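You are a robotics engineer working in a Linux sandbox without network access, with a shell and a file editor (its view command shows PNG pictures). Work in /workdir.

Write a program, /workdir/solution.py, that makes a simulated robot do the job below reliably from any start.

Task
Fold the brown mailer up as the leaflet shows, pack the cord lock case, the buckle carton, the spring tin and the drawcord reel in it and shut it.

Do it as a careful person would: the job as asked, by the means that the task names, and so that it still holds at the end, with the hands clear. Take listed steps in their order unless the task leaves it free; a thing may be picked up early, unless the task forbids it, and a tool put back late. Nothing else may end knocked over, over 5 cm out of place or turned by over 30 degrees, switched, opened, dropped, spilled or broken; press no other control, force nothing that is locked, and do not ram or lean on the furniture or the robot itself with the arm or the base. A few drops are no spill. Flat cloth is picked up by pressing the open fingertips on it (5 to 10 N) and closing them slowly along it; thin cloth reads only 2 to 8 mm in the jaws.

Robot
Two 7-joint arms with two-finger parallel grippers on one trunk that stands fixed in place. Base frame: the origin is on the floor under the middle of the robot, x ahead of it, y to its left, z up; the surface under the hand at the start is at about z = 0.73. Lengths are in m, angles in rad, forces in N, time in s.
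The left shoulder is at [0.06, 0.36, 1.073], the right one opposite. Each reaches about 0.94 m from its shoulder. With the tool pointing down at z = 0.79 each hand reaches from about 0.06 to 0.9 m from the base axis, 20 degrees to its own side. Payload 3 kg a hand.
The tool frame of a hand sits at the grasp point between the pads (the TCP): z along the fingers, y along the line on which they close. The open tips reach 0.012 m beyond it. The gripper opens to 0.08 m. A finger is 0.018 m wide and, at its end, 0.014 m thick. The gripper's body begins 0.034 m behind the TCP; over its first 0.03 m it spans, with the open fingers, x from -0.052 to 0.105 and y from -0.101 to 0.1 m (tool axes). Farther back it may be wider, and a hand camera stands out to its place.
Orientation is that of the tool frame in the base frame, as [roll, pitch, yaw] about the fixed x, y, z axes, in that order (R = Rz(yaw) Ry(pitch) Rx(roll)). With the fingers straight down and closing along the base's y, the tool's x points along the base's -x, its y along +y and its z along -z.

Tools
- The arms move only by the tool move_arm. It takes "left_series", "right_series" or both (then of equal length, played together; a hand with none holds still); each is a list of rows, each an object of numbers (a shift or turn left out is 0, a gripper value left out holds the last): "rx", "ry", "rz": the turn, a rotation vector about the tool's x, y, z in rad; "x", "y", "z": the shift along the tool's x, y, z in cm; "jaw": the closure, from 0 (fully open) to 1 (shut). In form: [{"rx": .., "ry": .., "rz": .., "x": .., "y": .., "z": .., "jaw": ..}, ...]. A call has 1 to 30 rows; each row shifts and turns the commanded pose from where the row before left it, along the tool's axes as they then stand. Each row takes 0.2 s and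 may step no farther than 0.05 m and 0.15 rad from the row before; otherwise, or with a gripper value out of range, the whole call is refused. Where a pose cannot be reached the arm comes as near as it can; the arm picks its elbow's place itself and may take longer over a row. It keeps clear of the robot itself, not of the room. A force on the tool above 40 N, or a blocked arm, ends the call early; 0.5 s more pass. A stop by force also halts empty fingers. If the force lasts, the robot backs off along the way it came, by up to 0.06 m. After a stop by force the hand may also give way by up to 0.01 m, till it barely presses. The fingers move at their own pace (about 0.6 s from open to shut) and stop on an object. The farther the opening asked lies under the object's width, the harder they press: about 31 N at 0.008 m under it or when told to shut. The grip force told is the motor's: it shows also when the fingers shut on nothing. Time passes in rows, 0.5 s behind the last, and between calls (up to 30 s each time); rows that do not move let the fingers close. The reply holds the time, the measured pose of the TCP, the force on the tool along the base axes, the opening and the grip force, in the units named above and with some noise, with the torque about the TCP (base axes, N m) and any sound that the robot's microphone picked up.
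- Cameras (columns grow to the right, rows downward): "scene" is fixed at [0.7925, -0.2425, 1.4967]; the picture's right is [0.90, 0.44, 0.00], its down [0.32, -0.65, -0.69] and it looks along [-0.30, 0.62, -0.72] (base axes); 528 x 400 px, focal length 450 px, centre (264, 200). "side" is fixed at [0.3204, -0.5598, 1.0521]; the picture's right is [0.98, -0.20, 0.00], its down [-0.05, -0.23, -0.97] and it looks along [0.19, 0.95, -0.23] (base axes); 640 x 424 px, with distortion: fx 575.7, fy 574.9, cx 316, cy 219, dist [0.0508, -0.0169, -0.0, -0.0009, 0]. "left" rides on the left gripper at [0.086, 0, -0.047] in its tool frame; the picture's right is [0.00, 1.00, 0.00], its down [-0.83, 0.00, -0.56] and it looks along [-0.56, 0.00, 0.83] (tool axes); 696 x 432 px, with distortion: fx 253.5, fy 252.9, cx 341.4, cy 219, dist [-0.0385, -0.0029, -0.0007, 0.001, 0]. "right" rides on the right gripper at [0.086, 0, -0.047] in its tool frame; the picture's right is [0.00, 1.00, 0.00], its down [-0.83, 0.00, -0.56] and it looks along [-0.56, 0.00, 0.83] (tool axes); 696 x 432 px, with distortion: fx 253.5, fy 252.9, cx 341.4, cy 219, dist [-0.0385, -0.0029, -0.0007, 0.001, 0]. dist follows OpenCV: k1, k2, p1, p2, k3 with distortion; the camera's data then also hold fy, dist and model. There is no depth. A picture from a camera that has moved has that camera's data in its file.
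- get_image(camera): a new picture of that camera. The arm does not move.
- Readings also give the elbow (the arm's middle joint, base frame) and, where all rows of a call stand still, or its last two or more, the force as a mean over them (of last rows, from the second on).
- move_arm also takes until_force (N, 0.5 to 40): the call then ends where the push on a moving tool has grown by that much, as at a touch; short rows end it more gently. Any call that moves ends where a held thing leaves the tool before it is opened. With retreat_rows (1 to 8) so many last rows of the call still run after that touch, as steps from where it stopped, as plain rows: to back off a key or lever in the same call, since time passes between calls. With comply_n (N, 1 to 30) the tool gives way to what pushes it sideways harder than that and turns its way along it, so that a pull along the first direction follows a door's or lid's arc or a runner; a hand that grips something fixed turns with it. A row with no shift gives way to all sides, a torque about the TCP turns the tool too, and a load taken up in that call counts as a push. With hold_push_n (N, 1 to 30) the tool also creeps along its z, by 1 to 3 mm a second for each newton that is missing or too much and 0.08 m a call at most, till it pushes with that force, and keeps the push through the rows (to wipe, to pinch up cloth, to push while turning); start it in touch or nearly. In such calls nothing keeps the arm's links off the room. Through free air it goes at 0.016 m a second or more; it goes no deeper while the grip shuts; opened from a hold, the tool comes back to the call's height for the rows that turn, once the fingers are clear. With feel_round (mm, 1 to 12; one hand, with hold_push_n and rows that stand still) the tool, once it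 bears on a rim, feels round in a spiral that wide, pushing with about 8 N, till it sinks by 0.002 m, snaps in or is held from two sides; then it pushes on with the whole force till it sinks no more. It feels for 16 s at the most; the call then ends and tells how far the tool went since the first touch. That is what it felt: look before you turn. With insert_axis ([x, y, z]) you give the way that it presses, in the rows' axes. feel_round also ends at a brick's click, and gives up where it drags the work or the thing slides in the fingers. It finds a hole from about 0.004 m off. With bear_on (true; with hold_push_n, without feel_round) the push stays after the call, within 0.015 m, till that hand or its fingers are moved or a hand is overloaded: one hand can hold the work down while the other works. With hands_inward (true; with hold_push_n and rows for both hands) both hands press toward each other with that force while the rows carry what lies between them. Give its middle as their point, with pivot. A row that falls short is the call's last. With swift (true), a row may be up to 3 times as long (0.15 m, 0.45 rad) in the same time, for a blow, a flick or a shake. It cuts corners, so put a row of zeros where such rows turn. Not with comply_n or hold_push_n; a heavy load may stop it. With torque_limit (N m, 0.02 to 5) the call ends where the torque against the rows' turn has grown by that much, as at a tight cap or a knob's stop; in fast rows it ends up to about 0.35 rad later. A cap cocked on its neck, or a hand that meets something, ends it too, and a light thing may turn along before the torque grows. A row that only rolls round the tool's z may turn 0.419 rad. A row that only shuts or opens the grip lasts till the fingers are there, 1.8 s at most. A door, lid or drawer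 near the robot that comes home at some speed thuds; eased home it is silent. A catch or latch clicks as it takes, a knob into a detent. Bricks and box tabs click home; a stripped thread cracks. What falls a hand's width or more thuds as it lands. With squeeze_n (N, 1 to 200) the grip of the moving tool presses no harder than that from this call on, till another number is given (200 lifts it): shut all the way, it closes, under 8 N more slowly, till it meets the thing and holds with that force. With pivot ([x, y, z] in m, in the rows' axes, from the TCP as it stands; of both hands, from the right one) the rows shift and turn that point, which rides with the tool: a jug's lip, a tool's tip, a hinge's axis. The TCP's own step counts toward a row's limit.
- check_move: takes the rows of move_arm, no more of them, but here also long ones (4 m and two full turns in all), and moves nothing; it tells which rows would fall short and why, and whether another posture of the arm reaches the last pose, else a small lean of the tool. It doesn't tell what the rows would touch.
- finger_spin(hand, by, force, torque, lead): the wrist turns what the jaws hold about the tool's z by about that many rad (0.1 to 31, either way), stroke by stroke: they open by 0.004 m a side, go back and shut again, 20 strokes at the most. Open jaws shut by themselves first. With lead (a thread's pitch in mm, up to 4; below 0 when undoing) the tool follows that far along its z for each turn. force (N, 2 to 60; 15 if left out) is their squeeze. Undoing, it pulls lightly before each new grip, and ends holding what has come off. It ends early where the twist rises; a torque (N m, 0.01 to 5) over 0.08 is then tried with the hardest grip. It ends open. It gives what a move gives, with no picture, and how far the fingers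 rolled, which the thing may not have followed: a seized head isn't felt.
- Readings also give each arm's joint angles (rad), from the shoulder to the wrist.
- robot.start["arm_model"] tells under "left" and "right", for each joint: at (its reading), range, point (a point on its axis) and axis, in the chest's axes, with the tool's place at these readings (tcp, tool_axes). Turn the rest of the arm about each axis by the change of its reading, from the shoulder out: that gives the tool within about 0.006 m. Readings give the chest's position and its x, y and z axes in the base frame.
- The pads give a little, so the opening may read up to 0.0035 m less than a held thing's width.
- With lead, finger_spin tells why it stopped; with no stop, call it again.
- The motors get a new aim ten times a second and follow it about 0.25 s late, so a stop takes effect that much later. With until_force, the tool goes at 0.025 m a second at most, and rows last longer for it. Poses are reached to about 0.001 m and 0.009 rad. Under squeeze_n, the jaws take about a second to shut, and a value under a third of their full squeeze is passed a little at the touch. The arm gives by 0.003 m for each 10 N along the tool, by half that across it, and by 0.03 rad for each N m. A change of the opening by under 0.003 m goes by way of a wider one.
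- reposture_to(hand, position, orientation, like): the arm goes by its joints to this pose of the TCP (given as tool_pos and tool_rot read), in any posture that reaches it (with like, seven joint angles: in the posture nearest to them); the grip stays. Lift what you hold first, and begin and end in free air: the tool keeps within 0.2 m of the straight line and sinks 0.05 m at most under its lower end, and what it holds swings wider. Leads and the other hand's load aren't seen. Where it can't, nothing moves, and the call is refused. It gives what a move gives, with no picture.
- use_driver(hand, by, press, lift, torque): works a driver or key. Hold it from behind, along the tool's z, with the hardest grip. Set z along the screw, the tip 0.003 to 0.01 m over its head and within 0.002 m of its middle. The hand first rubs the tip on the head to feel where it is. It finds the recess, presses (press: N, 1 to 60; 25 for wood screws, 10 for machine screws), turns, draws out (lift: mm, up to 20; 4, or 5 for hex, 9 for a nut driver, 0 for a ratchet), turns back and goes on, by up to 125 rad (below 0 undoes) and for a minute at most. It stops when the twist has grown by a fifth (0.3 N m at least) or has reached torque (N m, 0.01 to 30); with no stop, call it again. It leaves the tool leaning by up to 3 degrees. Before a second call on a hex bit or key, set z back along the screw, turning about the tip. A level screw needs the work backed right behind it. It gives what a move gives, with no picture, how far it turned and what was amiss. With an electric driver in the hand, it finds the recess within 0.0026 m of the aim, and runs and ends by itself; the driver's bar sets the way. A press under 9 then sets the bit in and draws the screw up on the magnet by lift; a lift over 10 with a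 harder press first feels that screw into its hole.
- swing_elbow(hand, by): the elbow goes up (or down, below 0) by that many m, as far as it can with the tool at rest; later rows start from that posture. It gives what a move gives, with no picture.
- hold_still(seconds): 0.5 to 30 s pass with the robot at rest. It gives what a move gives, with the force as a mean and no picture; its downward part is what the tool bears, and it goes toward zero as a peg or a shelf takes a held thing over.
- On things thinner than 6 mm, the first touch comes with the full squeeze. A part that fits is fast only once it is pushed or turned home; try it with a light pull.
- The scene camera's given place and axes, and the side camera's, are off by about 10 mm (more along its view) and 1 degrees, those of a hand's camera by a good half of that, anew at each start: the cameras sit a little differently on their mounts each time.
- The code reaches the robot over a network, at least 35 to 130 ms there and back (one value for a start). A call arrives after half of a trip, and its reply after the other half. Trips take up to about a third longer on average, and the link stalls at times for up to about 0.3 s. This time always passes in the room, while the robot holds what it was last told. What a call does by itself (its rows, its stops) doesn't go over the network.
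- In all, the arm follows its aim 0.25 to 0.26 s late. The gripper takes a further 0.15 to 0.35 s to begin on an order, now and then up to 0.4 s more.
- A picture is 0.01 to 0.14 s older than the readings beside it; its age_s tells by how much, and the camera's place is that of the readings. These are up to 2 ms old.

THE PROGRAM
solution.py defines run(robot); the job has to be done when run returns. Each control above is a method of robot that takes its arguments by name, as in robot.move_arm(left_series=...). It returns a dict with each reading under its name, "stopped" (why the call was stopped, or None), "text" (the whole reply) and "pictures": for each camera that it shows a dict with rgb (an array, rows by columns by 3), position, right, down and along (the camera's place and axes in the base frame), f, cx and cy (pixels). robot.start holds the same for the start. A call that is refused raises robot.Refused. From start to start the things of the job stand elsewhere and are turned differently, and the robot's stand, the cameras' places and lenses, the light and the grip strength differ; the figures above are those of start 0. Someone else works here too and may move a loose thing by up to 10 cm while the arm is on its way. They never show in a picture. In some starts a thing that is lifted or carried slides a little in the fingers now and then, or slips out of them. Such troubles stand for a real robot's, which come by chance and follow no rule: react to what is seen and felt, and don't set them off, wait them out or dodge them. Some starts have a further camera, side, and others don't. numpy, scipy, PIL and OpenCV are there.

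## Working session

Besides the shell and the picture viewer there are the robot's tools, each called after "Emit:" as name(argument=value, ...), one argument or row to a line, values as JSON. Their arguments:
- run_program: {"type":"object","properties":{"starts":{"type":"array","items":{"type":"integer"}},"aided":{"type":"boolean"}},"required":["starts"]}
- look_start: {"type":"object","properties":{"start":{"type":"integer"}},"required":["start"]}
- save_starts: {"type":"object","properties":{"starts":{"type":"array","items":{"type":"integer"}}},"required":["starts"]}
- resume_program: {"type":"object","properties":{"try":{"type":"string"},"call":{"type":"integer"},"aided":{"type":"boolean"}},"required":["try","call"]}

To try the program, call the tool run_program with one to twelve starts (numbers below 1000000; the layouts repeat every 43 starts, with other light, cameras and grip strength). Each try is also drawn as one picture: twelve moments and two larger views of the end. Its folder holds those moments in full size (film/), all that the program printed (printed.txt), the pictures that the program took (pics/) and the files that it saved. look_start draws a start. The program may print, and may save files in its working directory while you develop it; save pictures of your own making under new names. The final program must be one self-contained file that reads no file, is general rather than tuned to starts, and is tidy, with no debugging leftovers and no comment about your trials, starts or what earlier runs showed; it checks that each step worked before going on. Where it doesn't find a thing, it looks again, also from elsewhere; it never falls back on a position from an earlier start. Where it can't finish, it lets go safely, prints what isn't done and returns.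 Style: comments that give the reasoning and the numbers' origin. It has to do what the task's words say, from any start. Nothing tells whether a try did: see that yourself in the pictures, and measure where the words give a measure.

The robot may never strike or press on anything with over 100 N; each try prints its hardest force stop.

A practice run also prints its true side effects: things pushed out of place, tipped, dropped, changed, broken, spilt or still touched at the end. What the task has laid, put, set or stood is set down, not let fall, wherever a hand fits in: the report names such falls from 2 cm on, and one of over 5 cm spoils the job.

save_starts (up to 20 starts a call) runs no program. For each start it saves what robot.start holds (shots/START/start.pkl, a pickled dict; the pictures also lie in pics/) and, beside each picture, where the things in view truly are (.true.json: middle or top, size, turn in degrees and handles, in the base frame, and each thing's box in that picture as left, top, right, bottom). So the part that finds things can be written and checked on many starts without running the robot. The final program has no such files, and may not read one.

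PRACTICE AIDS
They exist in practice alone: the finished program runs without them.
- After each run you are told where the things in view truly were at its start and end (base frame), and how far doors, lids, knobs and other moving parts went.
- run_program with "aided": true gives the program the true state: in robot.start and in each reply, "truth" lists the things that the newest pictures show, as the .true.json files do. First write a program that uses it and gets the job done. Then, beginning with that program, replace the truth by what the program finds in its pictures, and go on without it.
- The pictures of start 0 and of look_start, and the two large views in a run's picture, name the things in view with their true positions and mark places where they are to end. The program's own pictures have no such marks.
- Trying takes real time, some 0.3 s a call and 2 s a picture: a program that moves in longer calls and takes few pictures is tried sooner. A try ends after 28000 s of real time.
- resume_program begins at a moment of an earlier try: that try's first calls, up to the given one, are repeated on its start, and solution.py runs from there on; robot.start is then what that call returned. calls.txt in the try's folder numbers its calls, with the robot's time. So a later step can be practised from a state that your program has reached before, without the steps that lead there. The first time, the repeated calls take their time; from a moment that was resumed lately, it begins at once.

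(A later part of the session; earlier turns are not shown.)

```bash
cd /workdir; cat src/a_geo.py src/d_arm.py
```

```text
import re

import cv2
import numpy as np
from scipy.spatial.transform import Rotation

# ---------------------------------------------------------------- geometry
# Lengths are in mm and angles in degrees; only the robot's calls use m and rad.
# A pose is (position, rotation matrix); a waypoint may add the jaws' opening.

X, Y, Z = np.eye(3)
TABLE = 730.0


class Trouble(Exception):
    """A step's check failed; the step is let go of and tried again."""


def vec(*parts):
    return np.array(parts, float)


def sin(angle):
    return np.sin(np.radians(angle))


def cos(angle):
    return np.cos(np.radians(angle))


def wrap(angle):
    return (angle + 180) % 360 - 180


def unit(v):
    return np.asarray(v, float) / np.linalg.norm(v)


def rot(axis, angle):
    x, y, z = unit(axis)
    k = np.array([[0, -z, y], [z, 0, -x], [-y, x, 0]])
    return np.eye(3) + sin(angle) * k + (1 - cos(angle)) * k @ k


def axes(along, closing):
    """Tool axes from the way the fingers point and the line on which they close."""
    z = unit(along)
    y = unit(closing - z * (closing @ z))
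    return np.column_stack([np.cross(y, z), y, z])


def down(camera):
    """Fingers straight down, with the hand's camera on the given side."""
    return axes(-Z, np.cross(-Z, camera))


def lean(toward, angle):
    """Tips the top of the hand toward a level direction."""
    return rot(np.cross(Z, toward), angle)


def upright(R):
    """R, turned the shortest way till the fingers point down."""
    axis = np.cross(R[:, 2], -Z)
    size = np.linalg.norm(axis)
    return R if size < 1e-6 else rot(axis, np.degrees(np.arctan2(size, -R[2, 2]))) @ R


def between(a, b, step, turn, least=1):
    """Evenly spaced poses after a, up to b, at most step mm and turn rad apart."""
    (p, R), (q, Q) = a[:2], b[:2]
    spin = Rotation.from_matrix(R.T @ Q).as_rotvec()
    n = max(least, int(np.ceil(max(np.linalg.norm(q - p) / step, np.linalg.norm(spin) / turn) - 1e-6)))
    return [(p + (q - p) * i / n, R @ Rotation.from_rotvec(spin * i / n).as_matrix()) for i in range(1, n + 1)]


def moved(waypoint, x=0, y=0, z=0):
    return (waypoint[0] + vec(x, y, z), *waypoint[1:])


def on_side(side, way):
    """Waypoints written for the mailer's right side (+1), mirrored for its left (-1)."""
    S = np.diag([side, 1.0, 1.0])
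    return [(S @ w[0], S @ w[1] @ np.diag([1.0, side, 1.0]), *w[2:]) for w in way]


def touching(point, R, spot, opening=None):
    """The waypoint at which the hand's own `spot` (tool axes) lies at `point`."""
    return point - R @ vec(*spot), R, opening


def gap(balls, others):
    """The least distance to the other balls, for each set of balls; balls are (centres, radii)."""
    (centres, radii), (places, sizes) = balls, others
    places = places.reshape(-1, 3)
    squares = (centres ** 2).sum(2)[:, :, None] + (places ** 2).sum(1) - 2 * centres @ places.T
    return (np.sqrt(np.maximum(squares, 0)) - radii[:, None] - np.resize(sizes, len(places))).min((1, 2))


# ---------------------------------------------------------------- the mailer
# Mailer frame: origin under the middle of the base, x along the base's long side,
# y toward the lid. The outline was measured in pictures of the flat blank; the card
# is 3 mm thick and its creases lie in its middle plane.

HALF_CARD = 1.5


def both_halves(half):
    return half + [(-x, y) for x, y in reversed(half)]


def panel_table():
    """name: (panel it hangs on, way out from its crease, crease's distance, flat outline)."""
    panels = {
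        'base': (None, -Y, -55.5, both_halves([(93.4, -55.5), (93.4, 55.5)])),
        'front': ('base', -Y, 55.5, both_halves([(0, -102.5), (8, -106), (11, -113), (90, -113), (90, -55.5)])),
        'back': ('base', Y, 55.5, both_halves([(90, 55.5), (90, 113.5)])),
        'lid': ('back', Y, 113.5, both_halves([(82, 113.5), (82, 221.1)])),
        'tuck': ('lid', Y, 221.1, both_halves([(76.7, 221.1), (76.7, 253), (73, 263), (65, 270.5), (55, 272.5)])),
    }
    ear = [(90, 58.5), (140, 58.5), (140, 96), (116, 110), (90, 110.7)]
    inner = [(158.1, 52.3), (213, 49.7), (213, 42), (216, 37), (216, 21), (213, 15)]
    wing = [(82, 115), (100, 124), (110, 133), (120, 146), (130, 163), (130, 197.5), (82, 214.7)]
    for name, s in (('left', -1), ('right', 1)):
        for part, parent, crease, outline in (
                ('front ear', 'front', 90, [(x, -y) for x, y in ear]),
                ('back ear', 'back', 90, ear),
                ('outer wall', 'base', 93.4, [(93.4, -56.5), (151.3, -56.5), (151.3, 56.5), (93.4, 56.5)]),
                ('wall top', name + ' outer wall', 151.3, [(151.3, -53), (158.1, -53), (158.1, 53), (151.3, 53)]),
                ('inner wall', name + ' wall top', 158.1, inner + [(x, -y) for x, y in reversed(inner)]),
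                ('wing', 'lid', 82, wing)):
            panels[f'{name} {part}'] = (parent, s * X, crease, [(s * x, y) for x, y in outline])
    return panels


PANELS = panel_table()


def placed(state):
    """Each panel's rotation and shift from the flat blank to the base frame.

    A state holds the mailer's 'x', 'y' and 'yaw', and the angle of each crease that is bent.
    The base's own angle is how far the lid's weight has rocked it back, about the back crease.
    """
    frames = {None: (rot(Z, state['yaw']), vec(state['x'], state['y'], TABLE))}
    for name, (parent, out, crease, _) in PANELS.items():
        R, t = frames[parent]
        if state.get(name):
            bend, hinge = rot(np.cross(out, Z), state[name]), crease * out + HALF_CARD * Z
            R, t = R @ bend, t + R @ (hinge - bend @ hinge)
        frames[name] = R, t
    del frames[None]
    return frames


def panel_points(spacing=None):
    """Each panel's corners, or points along its edges, on both faces of the card."""
    points = {}
    for name, (*_, outline) in PANELS.items():
        a = np.array(outline, float)
        if spacing:
            edges = zip(a, np.roll(a, -1, 0))
            a = np.array([p + (q - p) * (i + 0.5) / n for p, q in edges
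                          for n in [int(np.linalg.norm(q - p) / spacing)] for i in range(n)])
        points[name] = np.vstack([np.c_[a, np.full(len(a), z)] for z in (0, 2 * HALF_CARD)])
    return points


def in_room(points, state):
    """Points given for each panel, as one array in the base frame."""
    return np.vstack([points[name] @ R.T + t for name, (R, t) in placed(state).items()])


# ---------------------------------------------------------------- the arms

OTHER = {'left': 'right', 'right': 'left'}
SIDE = {'left': -1, 'right': 1}  # the side of the mailer that each hand works on
TIP = 12.2  # the fingertips reach this far beyond the TCP; they are 18 wide and 13.5 thick

# The hand as balls in the tool frame (x, y, z, radius): fingers, body, camera, wrist.
HAND = np.array([(0, 0, -8, 22), (0, -45, -12, 22), (0, 45, -12, 22)]
                + [(0, y, z, r) for y in (-78, -40, 0, 40, 78) for z, r in ((-54, 26), (-78, 31))]
                + [(94, 0, -59, 22), (60, 0, -78, 12), (-40, 0, -60, 22), (0, -68, -122, 30), (0, 90, -100, 20)]
                + [(0, 0, -125, 48), (0, 0, -170, 50), (0, 0, -215, 55), (0, 0, -250, 50)], float)
LINK_RADII = vec(75, 70, 65, 65, 65, 65, 60, 55, 55, 45, 45, 60)


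def hand_balls(p, R):
    return p[:, None] + HAND[:, :3] @ R.transpose(0, 2, 1), HAND[:, 3]


class Arm:
    """One arm's kinematics in the base frame, for many postures (rows of joint angles) at once."""

    def __init__(self, model, chest, chest_axes):
        C = np.array(chest_axes).T
        self.zero = np.array(model['at'])
        self.low, self.high = np.array(model['range']).T
        self.points, self.tcp = ((np.array(model[key]) @ C.T + chest) * 1000 for key in ('point', 'tcp'))
        self.axes = np.array([unit(C @ axis) for axis in model['axis']])
        self.tool = Rotation.from_matrix(C @ np.array(model['tool_axes']).T).as_matrix()
        self.skew = np.array([np.cross(np.eye(3), axis) for axis in self.axes])

    def forward(self, q):
        """The tool's position and axes, and each joint's point and axis."""
        angles = (q - self.zero)[:, :, None, None]
        turns = np.eye(3) + np.sin(angles) * self.skew + (1 - np.cos(angles)) * (self.skew @ self.skew)
        R, t, points, directions = np.broadcast_to(np.eye(3), (len(q), 3, 3)), np.zeros((len(q), 3)), [], []
        for i in range(7):
            points.append(R @ self.points[i] + t)
            directions.append(R @ self.axes[i])
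            R = R @ turns[:, i]
            t = points[-1] - R @ self.points[i]
        return R @ self.tcp + t, R @ self.tool, np.stack(points, 1), np.stack(directions, 1)

    def solve(self, q, p, R, rounds=4):
        """Damped least squares toward the pose; returns the postures and how far each stays off (mm)."""
        for k in range(rounds + 1):
            at, turned, points, directions = self.forward(q)
            error = np.hstack([(p - at) / 1000, Rotation.from_matrix(R @ turned.transpose(0, 2, 1)).as_rotvec()])
            if k == rounds or np.abs(error).max() < 2e-4:
                break
            Jt = np.concatenate([np.cross(directions, (at[:, None] - points) / 1000), directions], 2)
            change = (Jt @ np.linalg.solve(Jt.transpose(0, 2, 1) @ Jt + 4e-4 * np.eye(6), error[:, :, None]))[:, :, 0]
            q = np.clip(q + change / np.maximum(1, 2 * np.abs(change).max(1, keepdims=True)), self.low, self.high)
        return q, 1000 * np.linalg.norm(error[:, :3], axis=1) + 100 * np.linalg.norm(error[:, 3:], axis=1)

    def postures(self, p, R):
        """Different postures that reach the pose, from seeds with the elbow swung round and the wrist turned."""
        x, y, _ = p - self.points[0]
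        bearing = np.arctan2(y, x) * self.axes[0][2]
        seeds = [[bearing + swing, 0.3, -0.8 * swing, 2.0, 0, 0.8, wrist]
                 for swing in np.arange(-1.6, 1.7, 0.4) for wrist in (-2.9, -0.8, 1.3)]
        q, error = self.solve(np.clip(seeds, self.low, self.high), p, R, 25)
        kept = []
        for posture in q[error < 0.5]:
            if all(np.abs(posture - other).max() > 0.15 for other in kept):
                kept.append(posture)
        return np.array(kept).reshape(-1, 7)

    def balls(self, q):
        """The arm's links, from the shoulder on, and the hand."""
        p, R, points, directions = self.forward(q.reshape(-1, 7))
        shoulder, elbow, wrist = points[:, 1], points[:, 3], points[:, 5]
        forearm = directions[:, 4] * np.sign(np.sum(directions[:, 4] * (wrist - elbow), 1))[:, None]
        links = [shoulder, (shoulder + points[:, 2]) / 2, points[:, 2], elbow + 45 * directions[:, 3],
                 elbow - 45 * directions[:, 3], wrist - 280 * forearm, wrist - 200 * forearm]
        links += [wrist - back * forearm + aside * directions[:, 5] for back in (0, 100) for aside in (-55, 55)] + [wrist]
        centres, radii = hand_balls(p, R)
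        return np.concatenate([np.stack(links, 1), centres], 1), np.r_[LINK_RADII, radii]

    def own_clearance(self, balls):
        """The least distance from the trunk, of the links from the table and of the hand from the shoulder."""
        centres, radii = balls[0][:, 1:], balls[1][1:]
        trunk = np.hypot(centres[:, :, 0] + 30, centres[:, :, 1]) - 40 - radii
        table = centres[:, :11, 2] - TABLE - 20 - radii[:11]
        shoulder = np.linalg.norm(centres[:, 6:] - vec(*self.points[0, :2], 1000), axis=2) - 90 - radii[6:]
        return np.hstack([trunk, table, shoulder]).min(1)


UNREACHABLE = 100  # the cost of a way that no posture can follow


class Hands:
    """Moves the hands along waypoints, which are given in each hand's own frame of work."""

    def __init__(self, robot):
        self.robot, self.reply = robot, robot.start
        start = robot.start
        self.arm = {hand: Arm(start['arm_model'][hand], start['chest position'], start['chest axes']) for hand in OTHER}
        # Rows are steps from the commanded pose, so that pose is kept track of.
        self.aim = {hand: self.measured(hand) for hand in OTHER}
        self.frame = {hand: (np.eye(3), TABLE * Z) for hand in OTHER}
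        self.room = None
        self.high = 200  # the height at which the hands travel
        self.clicks = 0

    # ---- readings

    def measured(self, hand):
        return (np.array(self.reply[hand + '_tool_pos']) * 1000,
                Rotation.from_euler('xyz', self.reply[hand + '_tool_rot']).as_matrix())

    def joints(self, hand):
        return np.array([self.reply[hand + '_joint angles']])

    def balls(self, hand):
        return self.arm[hand].balls(self.joints(hand))

    def width(self, hand):
        return self.reply[hand + '_width'] * 1000

    def force(self, hand):
        return self.frame[hand][0].T @ self.reply[hand + '_ft_force']

    def to_base(self, hand, waypoint):
        R, t = self.frame[hand]
        return t + R @ waypoint[0], R @ waypoint[1]

    def to_frame(self, hand, pose):
        R, t = self.frame[hand]
        return R.T @ (pose[0] - t), R.T @ pose[1]

    def pose(self, hand):
        return self.to_frame(hand, self.aim[hand])

    def short(self, hand):
        """How far the hand is held back from its commanded place."""
        return self.to_frame(hand, self.measured(hand))[0] - self.pose(hand)[0]

    def set_frame(self, hand, place):
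        self.frame[hand] = rot(Z, place['yaw']), vec(place['x'], place['y'], TABLE)

    # ---- straight moves

    def rows(self, ways, step, turn):
        """For each row: the number of the waypoint it leads to, each hand's row, and where the hands then are."""
        rows, at = [], {hand: self.aim[hand] for hand in ways}
        for number, waypoints in enumerate(zip(*ways.values())):
            goals = [self.to_base(hand, waypoint) for hand, waypoint in zip(ways, waypoints)]
            count = max(len(between(at[hand], goal, step, turn)) for hand, goal in zip(ways, goals))
            for poses in zip(*[between(at[hand], goal, step, turn, count) for hand, goal in zip(ways, goals)]):
                row = {}
                for hand, waypoint, pose in zip(ways, waypoints, poses):
                    (p, R), at[hand] = at[hand], pose
                    values = np.r_[R.T @ (pose[0] - p) / 10, Rotation.from_matrix(R.T @ pose[1]).as_rotvec()]
                    row[hand] = dict(zip(('x', 'y', 'z', 'rx', 'ry', 'rz'), values.tolist()))
                    if len(waypoint) > 2 and waypoint[2] is not None:
                        row[hand]['jaw'] = float(np.clip(1 - waypoint[2] / 80, 0, 1))
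                rows.append((number, row, dict(at)))
        return rows

    def together(self, ways, step=45, turn=0.145, again=2, **options):
        """Moves each given hand along its way, at most step mm and turn rad to a row."""
        rows = self.rows(ways, step, turn)
        for first in range(0, len(rows), 30):
            part = rows[first:first + 30]
            self.reply = self.robot.move_arm(**{hand + '_series': [row[hand] for _, row, _ in part] for hand in ways},
                                             **options)
            self.clicks += self.reply['text'].count('click')
            self.aim.update(part[-1][2])
            if self.reply['stopped']:
                return self.after_stop(ways, part, step, turn, again, options)
        for hand in ways:
            if np.linalg.norm(self.short(hand)) > 14:
                self.take_aim(ways)
                raise Trouble(f'the {hand} hand fell short')

    def take_aim(self, hands):
        self.aim.update({hand: self.measured(hand) for hand in hands})

    def after_stop(self, ways, part, step, turn, again, options):
        """A stop sets the commanded poses to where the hands are. A jolt passes, so the move is taken up again."""
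        why, meant = self.reply['stopped'], dict(self.aim)
        if 'until_force' in options and 'force' in why:
            return self.take_aim(ways)
        self.take_aim(OTHER)
        if not again or 'force' not in why:
            raise Trouble(why)
        row = re.search(r'row (\d+)', why)
        number = min(part[:int(row[1])] if row else part,
                     key=lambda row: sum(np.linalg.norm(row[2][hand][0] - self.aim[hand][0]) for hand in ways))[0]
        for hand in set(OTHER) - set(ways):
            if np.linalg.norm(meant[hand][0] - self.aim[hand][0]) > 3:
                self.go(hand, [self.to_frame(hand, meant[hand])], step=4, again=0)
        self.together({hand: way[number:] for hand, way in ways.items()}, step, turn, again - 1, **options)

    def go(self, hand, way, **options):
        self.together({hand: way}, **options)

    def grip(self, hand, opening):
        self.go(hand, [(*self.pose(hand), opening)])

    def shift(self, hand, *shifts, **options):
        p, R = self.pose(hand)
        self.go(hand, [(p + shift, R) for shift in np.cumsum(shifts, axis=0)], **options)

    def rise(self, hand):
        """Straight up, and upright once it is clear: leaning, the wrist might come too near the shoulder."""
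        p, R = self.pose(hand)
        if p[2] < self.high - 1:
            self.go(hand, [(vec(p[0], p[1], min(p[2] + 45, self.high)), R), self.over((p, R))])

    def wait(self, seconds):
        self.reply = self.robot.hold_still(seconds=seconds)

    # ---- choosing postures
    # Straight moves keep the posture that they begin in, so each way begins with a swing to the
    # posture that follows it best: clear of the joints' limits, the room and the other arm.

    def over(self, waypoint):
        return vec(*waypoint[0][:2], max(self.high, waypoint[0][2])), upright(waypoint[1])

    def crowding(self, hand, q, others):
        """The cost of coming near anything, for each series of postures."""
        balls = self.arm[hand].balls(q)
        cost = np.maximum(0, 20 - self.arm[hand].own_clearance(balls)) ** 2 / 60
        if self.room:
            # The robot keeps clear of itself, but not of the room.
            clearance = self.room.clearance(balls)
            cost += np.maximum(0, 25 - clearance) ** 2 / 60 + UNREACHABLE * (clearance < -5)
        if others:
            cost += np.maximum(0, 40 - gap(balls, others)) ** 2 / 200
        return cost.reshape(len(q), -1).max(1)

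    def plan(self, hand, way, others=None, leave_room=None):
        """The best series of postures for the way, beginning and ending above it, and its cost.

        others: balls to keep clear of all the way; leave_room: balls that the other arm sweeps afterward.
        """
        arm, at = self.arm[hand], self.to_base(hand, self.over(way[0]))
        series = [arm.postures(*at)]
        if not len(series[0]):
            return None, np.inf
        cost = np.zeros(len(series[0]))
        for waypoint in [*way, self.over(way[-1])]:
            last = len(series) - 1
            for at in between(at, self.to_base(hand, waypoint), 60, 0.25):
                q, error = arm.solve(series[-1], *at)
                cost = np.maximum(cost, np.where(error > 1, UNREACHABLE + error, 0))
                series.append(q)
        q, now = np.stack(series, 1), self.joints(hand)
        slack = np.minimum(q - arm.low, arm.high - q).min(1)
        cost += 200 * (np.maximum(0, 0.25 - slack) ** 2).sum(1)
        # A joint that jumps tells of a singular pose; the arm itself tends to keep its third joint near 0.
        cost += 20 * np.maximum(0, np.abs(np.diff(q, axis=1)).max((1, 2)) - 0.45) + 2 * np.abs(q[:, :, 2]).mean(1)
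        swing = now + (q[:, :1] - now) * np.linspace(0.2, 0.9, 6)[:, None]
        cost += 0.2 * np.abs(q[:, 0] - now).max(1) + self.crowding(hand, np.hstack([swing, q]), others)
        if leave_room:
            cost += self.crowding(hand, q[:, last, None], leave_room)
        return q[np.argmin(cost)], cost.min()

    def swing(self, hand, way, leave_room=None):
        """Brings the hand above the way's start."""
        self.rise(hand)
        q, cost = self.plan(hand, way, self.balls(OTHER[hand]), leave_room)
        if cost > UNREACHABLE:
            raise Trouble(f'the {hand} arm cannot reach')
        p, R = self.to_base(hand, self.over(way[0]))
        self.reply = self.robot.reposture_to(hand=hand, position=(p / 1000).tolist(), like=q[0].tolist(),
                                             orientation=Rotation.from_matrix(R).as_euler('xyz').tolist())
        self.aim[hand] = p, R
        if self.reply['stopped']:
            self.take_aim(OTHER)
            raise Trouble(self.reply['stopped'])

    def sweep(self, hand, way):
        """The balls that the arm would sweep along the way."""
        q, _ = self.plan(hand, way)
        return None if q is None else self.arm[hand].balls(q)
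```

```bash
cd /workdir; cat src/e_bot.py src/f_items.py src/h_run.py
```

```text
# ---------------------------------------------------------------- hands and eyes together

ROOM = {'x': 0, 'y': 0, 'yaw': 0}  # the base frame, as a frame of work
FITS = 0.6  # a right fit has at least this share of the mailer's outline on an edge in the picture


def distance(a, b):
    return np.hypot(a['x'] - b['x'], a['y'] - b['y'])


def near(a, b, reach, turn):
    return distance(a, b) < reach and abs(wrap(a['yaw'] - b['yaw'])) < turn


def fit_mailer(shots, state, doubt):
    """The state that fits the shots, and how well. doubt: how far creases may be from the given angles."""
    spread = {**{name: 5 for name in state if name in PANELS}, 'x': 12, 'y': 12, 'yaw': 4, **doubt}
    fit = fine_fit(shots, rough_fit(shots, state, {k: v / 2 for k, v in doubt.items()}, 3)[0], spread)
    if fit[1] < 0.8:
        fit = max(fit, fine_fit(shots, rough_fit(shots, state, spread, 3)[0], spread), key=lambda fit: fit[1])
    if fit[1] < FITS:
        # Someone may have moved it by 100 mm.
        shifts = range(-120, 121, 30)
        starts = [{**state, 'x': state['x'] + x, 'y': state['y'] + y, 'yaw': state['yaw'] + yaw}
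                  for x in shifts for y in shifts for yaw in range(-45, 46, 15)]
        for start in sorted(starts, key=lambda start: -overlap(shots, start))[:3]:
            start = rough_fit(shots, start, {'x': 16, 'y': 16, 'yaw': 8}, 3)[0]
            fit = max(fit, fine_fit(shots, rough_fit(shots, start, spread, 3)[0], spread), key=lambda fit: fit[1])
    return fit


class Bot(Hands):
    """Keeps track of the mailer, the items and what each hand holds."""

    def __init__(self, robot):
        super().__init__(robot)
        self.mount = {hand: np.zeros(6) for hand in OTHER}
        self.state, self.items, self.holding = None, {}, {}
        self.first_place = self.place = None

    def shot(self, hand, picture=None):
        picture = picture or self.robot.get_image(camera=hand)['pictures'][hand]
        (p, R), half = self.measured(hand), self.width(hand) / 2
        fingers = [(p + R @ vec(0, side * (half + y), z), radius)
                   for side in (-1, 1) for y, z, radius in ((7, 3, 19), (10, -14, 21), (14, -30, 24))]
        centres, radii = self.balls(OTHER[hand])
        return Shot(picture, self.mount[hand], fingers + list(zip(centres[0], radii)))

    def expect(self, values):
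        self.state = {**self.state, **values}
        # A swing may sink by 50 mm, and the fingertips are to pass 20 mm above the card.
        self.high = max(200, in_room(CORNERS, self.state)[:, 2].max() - TABLE + TIP + 70)

    def look(self, hands, doubt=None):
        """Finds the mailer anew with these hands' cameras; their frames of work follow it."""
        state, share = fit_mailer([self.shot(hand) for hand in hands], self.state, doubt or {})
        if share < FITS:
            raise Trouble('the mailer does not look as it should')
        self.expect(state)
        for hand in hands:
            self.set_frame(hand, state)

    def check(self, hand, creases):
        """Looks whether the creases rest as they should; each comes with its usual, least and greatest angle."""
        self.expect({name: angles[0] for name, angles in creases.items()})
        self.look([hand], {name: 30 for name in creases})
        for name, (_, least, greatest) in creases.items():
            if not least < self.state[name] < greatest:
                raise Trouble(f'the {name} stands at {self.state[name]:.0f} degrees')

    def clear_for(self, hand, way):
        """Parks the other hand if it is idle and in the way."""
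        other = OTHER[hand]
        if other not in self.holding and self.plan(hand, way, self.balls(other))[1] > self.plan(hand, way)[1] + 1:
            self.park(other, self.sweep(hand, way))

    def approach(self, hand, way, leave_room=None):
        """Takes the hand to the way's start, with a last look from above it."""
        self.release(hand)
        self.set_frame(hand, self.state)
        self.clear_for(hand, way)
        self.swing(hand, way, leave_room)
        before = self.state
        self.look([hand])
        if not near(before, self.state, 20, 6):
            raise Trouble('the mailer has moved')
        self.go(hand, way[:1])

    def park(self, hand, leave_room=None):
        """Draws the hand back to its own side."""
        self.release(hand)
        self.set_frame(hand, ROOM)
        y = min(480, self.room.wall - 150) if hand == 'left' else -380
        ways = [[(vec(x, y, z), down(camera))] for x, z, camera in ((320, 380, -X), (330, 560, -X), (640, 420, -X))]
        self.swing(hand, min(ways, key=lambda way: self.plan(hand, way, None, leave_room)[1]), leave_room)

    def release(self, hand):
        """Takes the push off a held wall, opens and backs off along the fingers."""
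        if self.holding.pop(hand, None):
            p, R = self.pose(hand)
            p, opening = p + 5 * Z, min(80, max(50, self.width(hand) + 14))
            self.go(hand, [(p, R, opening)] * 4 + [(p + 10 * Z - 60 * R[:, 2], R)], step=25)

    def let_go(self):
        """Frees both hands, whatever they were at."""
        for hand in OTHER:
            try:
                if self.pose(hand)[0][2] < self.high - 1:
                    self.holding[hand] = 'something'
                self.release(hand)
                self.rise(hand)
            except (Trouble, self.robot.Refused):
                self.take_aim(OTHER)

    def look_from_both_sides(self):
        for hand in OTHER:
            self.set_frame(hand, self.place)
            way = on_side(SIDE[hand], [(vec(200, -10, 310), down(X))])
            self.clear_for(hand, way)
            self.swing(hand, way)
        self.look(OTHER, {name: 30 for name in self.state if name in PANELS})

    # ---- the items

    def table_area(self):
        return self.room.edge, 950, self.place['y'] - 150, self.room.wall

    def spot(self, name, shots, area):
        """Notes the item's place, if any of the shots shows it."""
        found = [find_item(name, shot, self.room, self.state, area) for shot in shots]
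        found = [item for item in found if item]
        if found:
            self.items[name] = max(found, key=lambda item: item['score'])
        return bool(found)

    def search(self, name):
        """Looks for the item from one place after another."""
        self.release('left')
        self.set_frame('left', ROOM)
        x, y = self.room.edge, self.room.wall
        for place, camera in (((x + 130, y - 200), -X), ((x + 300, y - 130), Y), ((x + 300, y - 300), -Y),
                              ((x + 130, y - 450), -X)):
            way = [(vec(*place, 310), down(camera))]
            self.clear_for('left', way)
            self.swing('left', way)
            if self.spot(name, [self.shot('left')], self.table_area()):
                return
        raise Trouble(f'the {name} is nowhere to be seen')


def survey(bot):
    """Finds the blank, the room and the items, and sets the hand cameras right.

    A camera's offset on its mount turns with the hand, so views from opposite sides tell it.
    """
    shots = [bot.shot(hand) for hand in OTHER]
    blank = find_blank(shots)
    if blank is None:
        raise Trouble('no blank in sight')
    bot.room = Room(shots, blank)
    middle = vec(blank['x'] - 54 * sin(blank['yaw']), blank['y'] + 54 * cos(blank['yaw']), 0)
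    middle = np.minimum(middle, vec(min(510, bot.room.foot(middle[1]) - 200), 130, 0))  # within both arms' reach
    for hand, offset, camera in (('right', vec(0, 60, 310), Y), ('right', vec(0, -90, 220), -Y),
                                 ('right', vec(-30, -300, 310), -Y), ('left', vec(0, 90, 220), Y),
                                 ('left', vec(0, -10, 310), -Y)):
        bot.set_frame(hand, ROOM)
        bot.swing(hand, [(middle + offset, down(camera))])
        shots.append(bot.shot(hand))
    bot.swing('left', [(vec(bot.room.edge + 150, bot.room.wall - 210, 310), down(-X))])
    shots.append(bot.shot('left'))
    blank, share = find_blank(shots[2:]) or blank, 0
    for _ in range(2):
        blank, share = fine_fit(shots, blank, {'x': 50, 'y': 50, 'yaw': 20}, list(bot.mount.values()))
    if share < 0.75:
        for mount in bot.mount.values():
            mount[:] = 0
        raise Trouble('the views of the blank do not agree')
    bot.state, bot.room = blank, Room(shots, blank)
    # The mailer is worked on with its lid away from the robot, 520 mm from the wall: that leaves the left arm
    # and the items their room. The arms have most play 490 mm ahead. Lying flat it needs 335 mm to the leaflet.
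    y = bot.room.wall - 520
    foot = bot.room.foot(y + vec(-130, -60, 0, 60, 130)).min()
    x = min(max(490, bot.room.edge + 135), foot - 200)
    bot.place = {'x': x, 'y': y, 'yaw': -90}
    bot.first_place = {**bot.place, 'x': min(max(420, bot.room.edge + 55), foot - 335)}
    for name in ITEMS:
        if not bot.spot(name, [shots[0], shots[-1]], bot.table_area()):
            bot.search(name)


# ---------------------------------------------------------------- handling the items
# The left hand does this, since the items lie on its side. A grasp is given in the item's
# frame (x along its length) as the tool's axes and the width that the jaws will read.

GRASP_HEIGHT = 11 + TIP  # the fingertips reach halfway down an item
CARRY_HEIGHT = 45 + TIP  # it is carried 12 mm above the others, so that it has not far to fall


def at_item(bot, item, grasp, height):
    """The waypoint, in the left hand's frame of work, that has this grasp over the item."""
    return bot.to_frame('left', (vec(item['x'], item['y'], TABLE + height), rot(Z, item['yaw']) @ grasp[0]))


def reach_of(name):
    length, width, _ = ITEMS[name]
    return length / 2 if is_round(name) else np.hypot(length, width) / 2


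def outline_of(name, item):
    length, width, _ = ITEMS[name]
    angles = np.arange(0, 360, 15)
    ring = np.column_stack([cos(angles), sin(angles), 0 * angles])
    ring = ring if is_round(name) else ring / np.abs(ring).max(1, keepdims=True)
    return (ring * vec(length, width, 0) / 2) @ rot(Z, item['yaw']).T + vec(item['x'], item['y'], TABLE + 20)


def grasp_margin(bot, name, grasp):
    """How much room the hand has at this grasp: from the wall, the leaflet, the mailer and the other items."""
    item = bot.items[name]
    p, R = vec(item['x'], item['y'], TABLE + GRASP_HEIGHT), rot(Z, item['yaw']) @ grasp[0]
    balls = hand_balls(p[None], R[None])
    body = balls[0][:, 3:], balls[1][3:]
    margin = min(bot.room.clearance(body)[0], gap(body, (in_room(EDGE_POINTS, bot.state), vec(0)))[0])
    others = [outline_of(other, place) for other, place in bot.items.items() if other != name]
    x, y, _ = np.abs((np.vstack(others + [in_room(EDGE_POINTS, bot.state)]) - p) @ upright(R)).T
    # The fingers stand 8 mm off the item and are 13.5 mm thick; 5 mm from them is as good as 10 from a wall.
    return min(margin, 5 + np.maximum(x - 9, y - grasp[1] / 2 - 21.5).min())


def plain_grasps(name):
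    """Upright, across the length: the way the item goes into the mailer."""
    return [(down(rot(Z, turn) @ Y), ITEMS[name][0]) for turn in range(0, 360, 30 if is_round(name) else 180)]


def awkward_grasps(name):
    """Also across the width, askew (the jaws turn the item straight) and leaning."""
    length, width, _ = ITEMS[name]
    turns = range(0, 360, 15) if is_round(name) else [t + d for t in range(0, 360, 90) for d in (0, -15, 15)]
    return [(rot(Z, turn) @ lean(Y, tilt) @ down(Y), length if abs(cos(turn)) > 0.7 else width)
            for turn in turns for tilt in (0, -15, 15, -30)]


def pick(bot, name, grasps, onward):
    """Takes the item with the grasp that suits both it and the way onward(grasp); returns that grasp."""
    def way(grasp):
        item = bot.items[name]
        clear = {**item, 'y': min(item['y'], bot.room.wall - 130)}  # where the hand can turn beside the wall
        return [at_item(bot, place, grasp, z) for place, z in
                ((clear, 150), (item, 130), (item, GRASP_HEIGHT), (item, CARRY_HEIGHT), (clear, CARRY_HEIGHT))] + onward(grasp)

    def effort(grasp):
        return max(0, 15 - grasp_margin(bot, name, grasp)) + 4 * np.linalg.norm(grasp[0][:2, 2])

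    bot.release('left')
    for _ in range(3):
        grasp = min(sorted(grasps, key=effort)[:6], key=lambda grasp: effort(grasp) + bot.plan('left', way(grasp))[1])
        bot.clear_for('left', way(grasp))
        bot.swing('left', way(grasp))
        bot.go('left', [(*w, min(80, grasp[1] + 16)) for w in way(grasp)[:2]])
        # A last look from close by, since someone may have moved it.
        was = bot.items[name]
        if not bot.spot(name, [bot.shot('left')], (was['x'] - 110, was['x'] + 110, was['y'] - 110, was['y'] + 110)):
            del bot.items[name]
            raise Trouble(f'the {name} is no longer there')
        item = bot.items[name]
        item['yaw'] = was['yaw'] + wrap(2 * (item['yaw'] - was['yaw'])) / 2
        if near(was, item, 15, 15):
            break
    else:
        raise Trouble(f'the {name} does not stay put')
    above, low, *lifted = way(grasp)[1:5]
    bot.go('left', [above, moved(low, z=30)])
    bot.go('left', [low], step=8, again=0)
    bot.grip('left', 0)
    if abs(bot.width('left') - grasp[1]) > 6:
        raise Trouble(f'the {name} is not in the jaws')
    bot.go('left', lifted, step=18)
    return grasp


def still_held(bot, name, grasp):
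    if abs(bot.width('left') - grasp[1]) > 6:
        raise Trouble(f'the {name} has slipped out')


def swept_by_blank(bot):
    """Level points that the blank passes over on its way to the place of work."""
    if bot.state.get('back', 0) > 40:
        return in_room(EDGE_POINTS, bot.state)[:, :2]
    places = carry_places(bot.state, bot.first_place) + carry_places(bot.first_place, bot.place)
    points = [in_room(EDGE_POINTS, place)[::6, :2] for place in places]
    # The camera of the hand that holds the lid down comes low beside it.
    return np.vstack(points + [vec(bot.first_place['x'] + 165, bot.first_place['y'] + 190)])


def badly_placed(bot, name, swept):
    item = bot.items[name]
    return (np.hypot(*(swept - (item['x'], item['y'])).T).min() < reach_of(name) + 8
            or max(grasp_margin(bot, name, grasp) for grasp in plain_grasps(name)) < 8)


def free_spot(bot, name, swept):
    """A place with room all round, where the item can lie with its length ahead."""
    def worth(spot):
        others = [distance(spot, item) for other, item in bot.items.items() if other != name]
        clear = np.hypot(*(swept - (spot['x'], spot['y'])).T).min()
        return min(others + [115, 2 * clear]) - 0.03 * distance(spot, bot.items[name])

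    room = bot.room
    return max(({'x': x, 'y': y, 'yaw': 0} for x in np.arange(max(room.edge + 50, 380), 900, 15)
                for y in np.arange(bot.place['y'] + 200, room.wall - 124, 15)
                if x < room.foot(y + vec(-50, 0, 50)).min() - 100), key=worth)


def shift_item(bot, name, swept):
    """Sets the item down in a free place."""
    spot = free_spot(bot, name, swept)

    def onward(grasp):
        item = bot.items[name]
        ahead = np.degrees(np.arctan2(grasp[0][1, 1], grasp[0][0, 1]))
        askew = wrap(4 * ahead) / 4
        yaw = item['yaw'] + wrap(2 * (-(ahead if is_round(name) else askew) - item['yaw'])) / 2
        return [at_item(bot, {**spot, 'yaw': yaw}, grasp, z) for z in (CARRY_HEIGHT, GRASP_HEIGHT + 1)]

    bot.set_frame('left', ROOM)
    grasp = pick(bot, name, awkward_grasps(name), onward)
    way = onward(grasp)
    bot.go('left', way[:-1], step=35)
    bot.go('left', way[-1:], step=9, again=0)
    still_held(bot, name, grasp)
    bot.grip('left', min(80, grasp[1] + 14))
    bot.rise('left')
    bot.items[name] = spot


def find_missing(bot, names):
    for name in names:
        if name not in bot.items:
            bot.search(name)


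def make_room(bot):
    """Moves the items that lie where the blank is to go, or where they are hard to grasp."""
    find_missing(bot, ITEMS)
    swept = swept_by_blank(bot)
    for name in ITEMS:
        if badly_placed(bot, name, swept):
            shift_item(bot, name, swept)


# Two rows, seen from the front wall. The upright lid keeps the hand from the back row, so an item for it is set
# down in the middle and pushed. name: where it is set down, and the fingers' x, y and opening as they push it.
PACKING = {'spring tin': ((33, -4), [(33, -38, 14), (33, -32, 14), (47, -3, 14)]),
           'cord lock case': ((-22, -6), [(-22, -41, 20), (-22, -3, 20)]),
           'buckle carton': ((23, -23), [(-26, -23, 0), (-5, -23, 0)]),
           'drawcord reel': ((-33, -23), [])}


def pack(bot, name):
    def fingers(x, y, z, opening=None):
        return vec(x, y, z + TIP), down(-Y), opening

    def onward(grasp):
        # Round the lid's left wing, then over the wall (61 mm) in front of the lid.
        p, R = at_item(bot, bot.items[name], grasp, CARRY_HEIGHT)
        return [(vec(-270, np.clip(p[1], -60, 120), p[2]), R), fingers(-270, -22, 45), fingers(-160, -22, 45),
                fingers(-160, -22, 85), fingers(x, -22, 85), fingers(x, y, 66), fingers(x, y, 30), fingers(x, y, 18)]

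    (x, y), pushes = PACKING[name]
    bring(bot, bot.place)
    find_missing(bot, [name])
    if max(grasp_margin(bot, name, grasp) for grasp in plain_grasps(name)) < 3:
        shift_item(bot, name, swept_by_blank(bot))
    bot.set_frame('left', bot.state)
    grasp = pick(bot, name, plain_grasps(name), onward)
    way = onward(grasp)
    del bot.items[name]
    bot.go('left', way[:-2], step=35)
    # The hand's body clears the walls by 3 mm with the fingertips at 18; the item is then 4 mm above the base.
    bot.go('left', way[-2:], step=9, again=0)
    still_held(bot, name, grasp)
    bot.grip('left', grasp[1] + 6)
    # The fingertips pass over the item at 32 and push it at 18.
    way = [fingers(x, y, 32)]
    if pushes:
        way += [fingers(*pushes[0][:2], 32, pushes[0][2])] * 3 + [fingers(*p[:2], 18, p[2]) for p in pushes]
    bot.go('left', way, step=12)
    p, R = bot.pose('left')
    bot.go('left', [(p + vec(0, -3, 15), R), (vec(p[0], -22, 90), R), (vec(p[0], -30, bot.high), R)])
    bot.look(['left'])


# ---------------------------------------------------------------- the job

STEPS = [('finding the things', survey),
         ('making room', make_room),
         ('raising the front wall', raise_front),
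         ('bending the back crease', tip_up_base),
         ('raising the back wall', raise_back),
         ('folding in the left ears', lambda bot: prepare_side(bot, 'left')),
         ('folding in the right ears', lambda bot: prepare_side(bot, 'right')),
         ('rolling in the right wall', roll_right),
         ('rolling in the left wall', roll_left),
         *[(f'packing the {name}', lambda bot, name=name: pack(bot, name)) for name in PACKING],
         ('bending the tuck', bend_tuck),
         ('bending the left wing', lambda bot: bend_wing(bot, 'left')),
         ('bending the right wing', lambda bot: bend_wing(bot, 'right')),
         ('shutting the lid', shut_lid)]
ATTEMPTS = 4


def achieve(bot, name, step):
    """Tries a step till its checks pass; before each new attempt the hands let go and the mailer is found anew."""
    for attempt in range(ATTEMPTS):
        try:
            if attempt and bot.place:
                bot.look_from_both_sides()
            step(bot)
            return True
        except (Trouble, bot.robot.Refused) as trouble:
            print(f'{name}: {trouble}')
            bot.let_go()
    return False


def run(robot):
    bot = Bot(robot)
    for number, (name, step) in enumerate(STEPS):
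        if not achieve(bot, name, step):
            print('Not done:', ', '.join(name for name, _ in STEPS[number:]))
            return
    print('The mailer is folded, packed and shut.')
```

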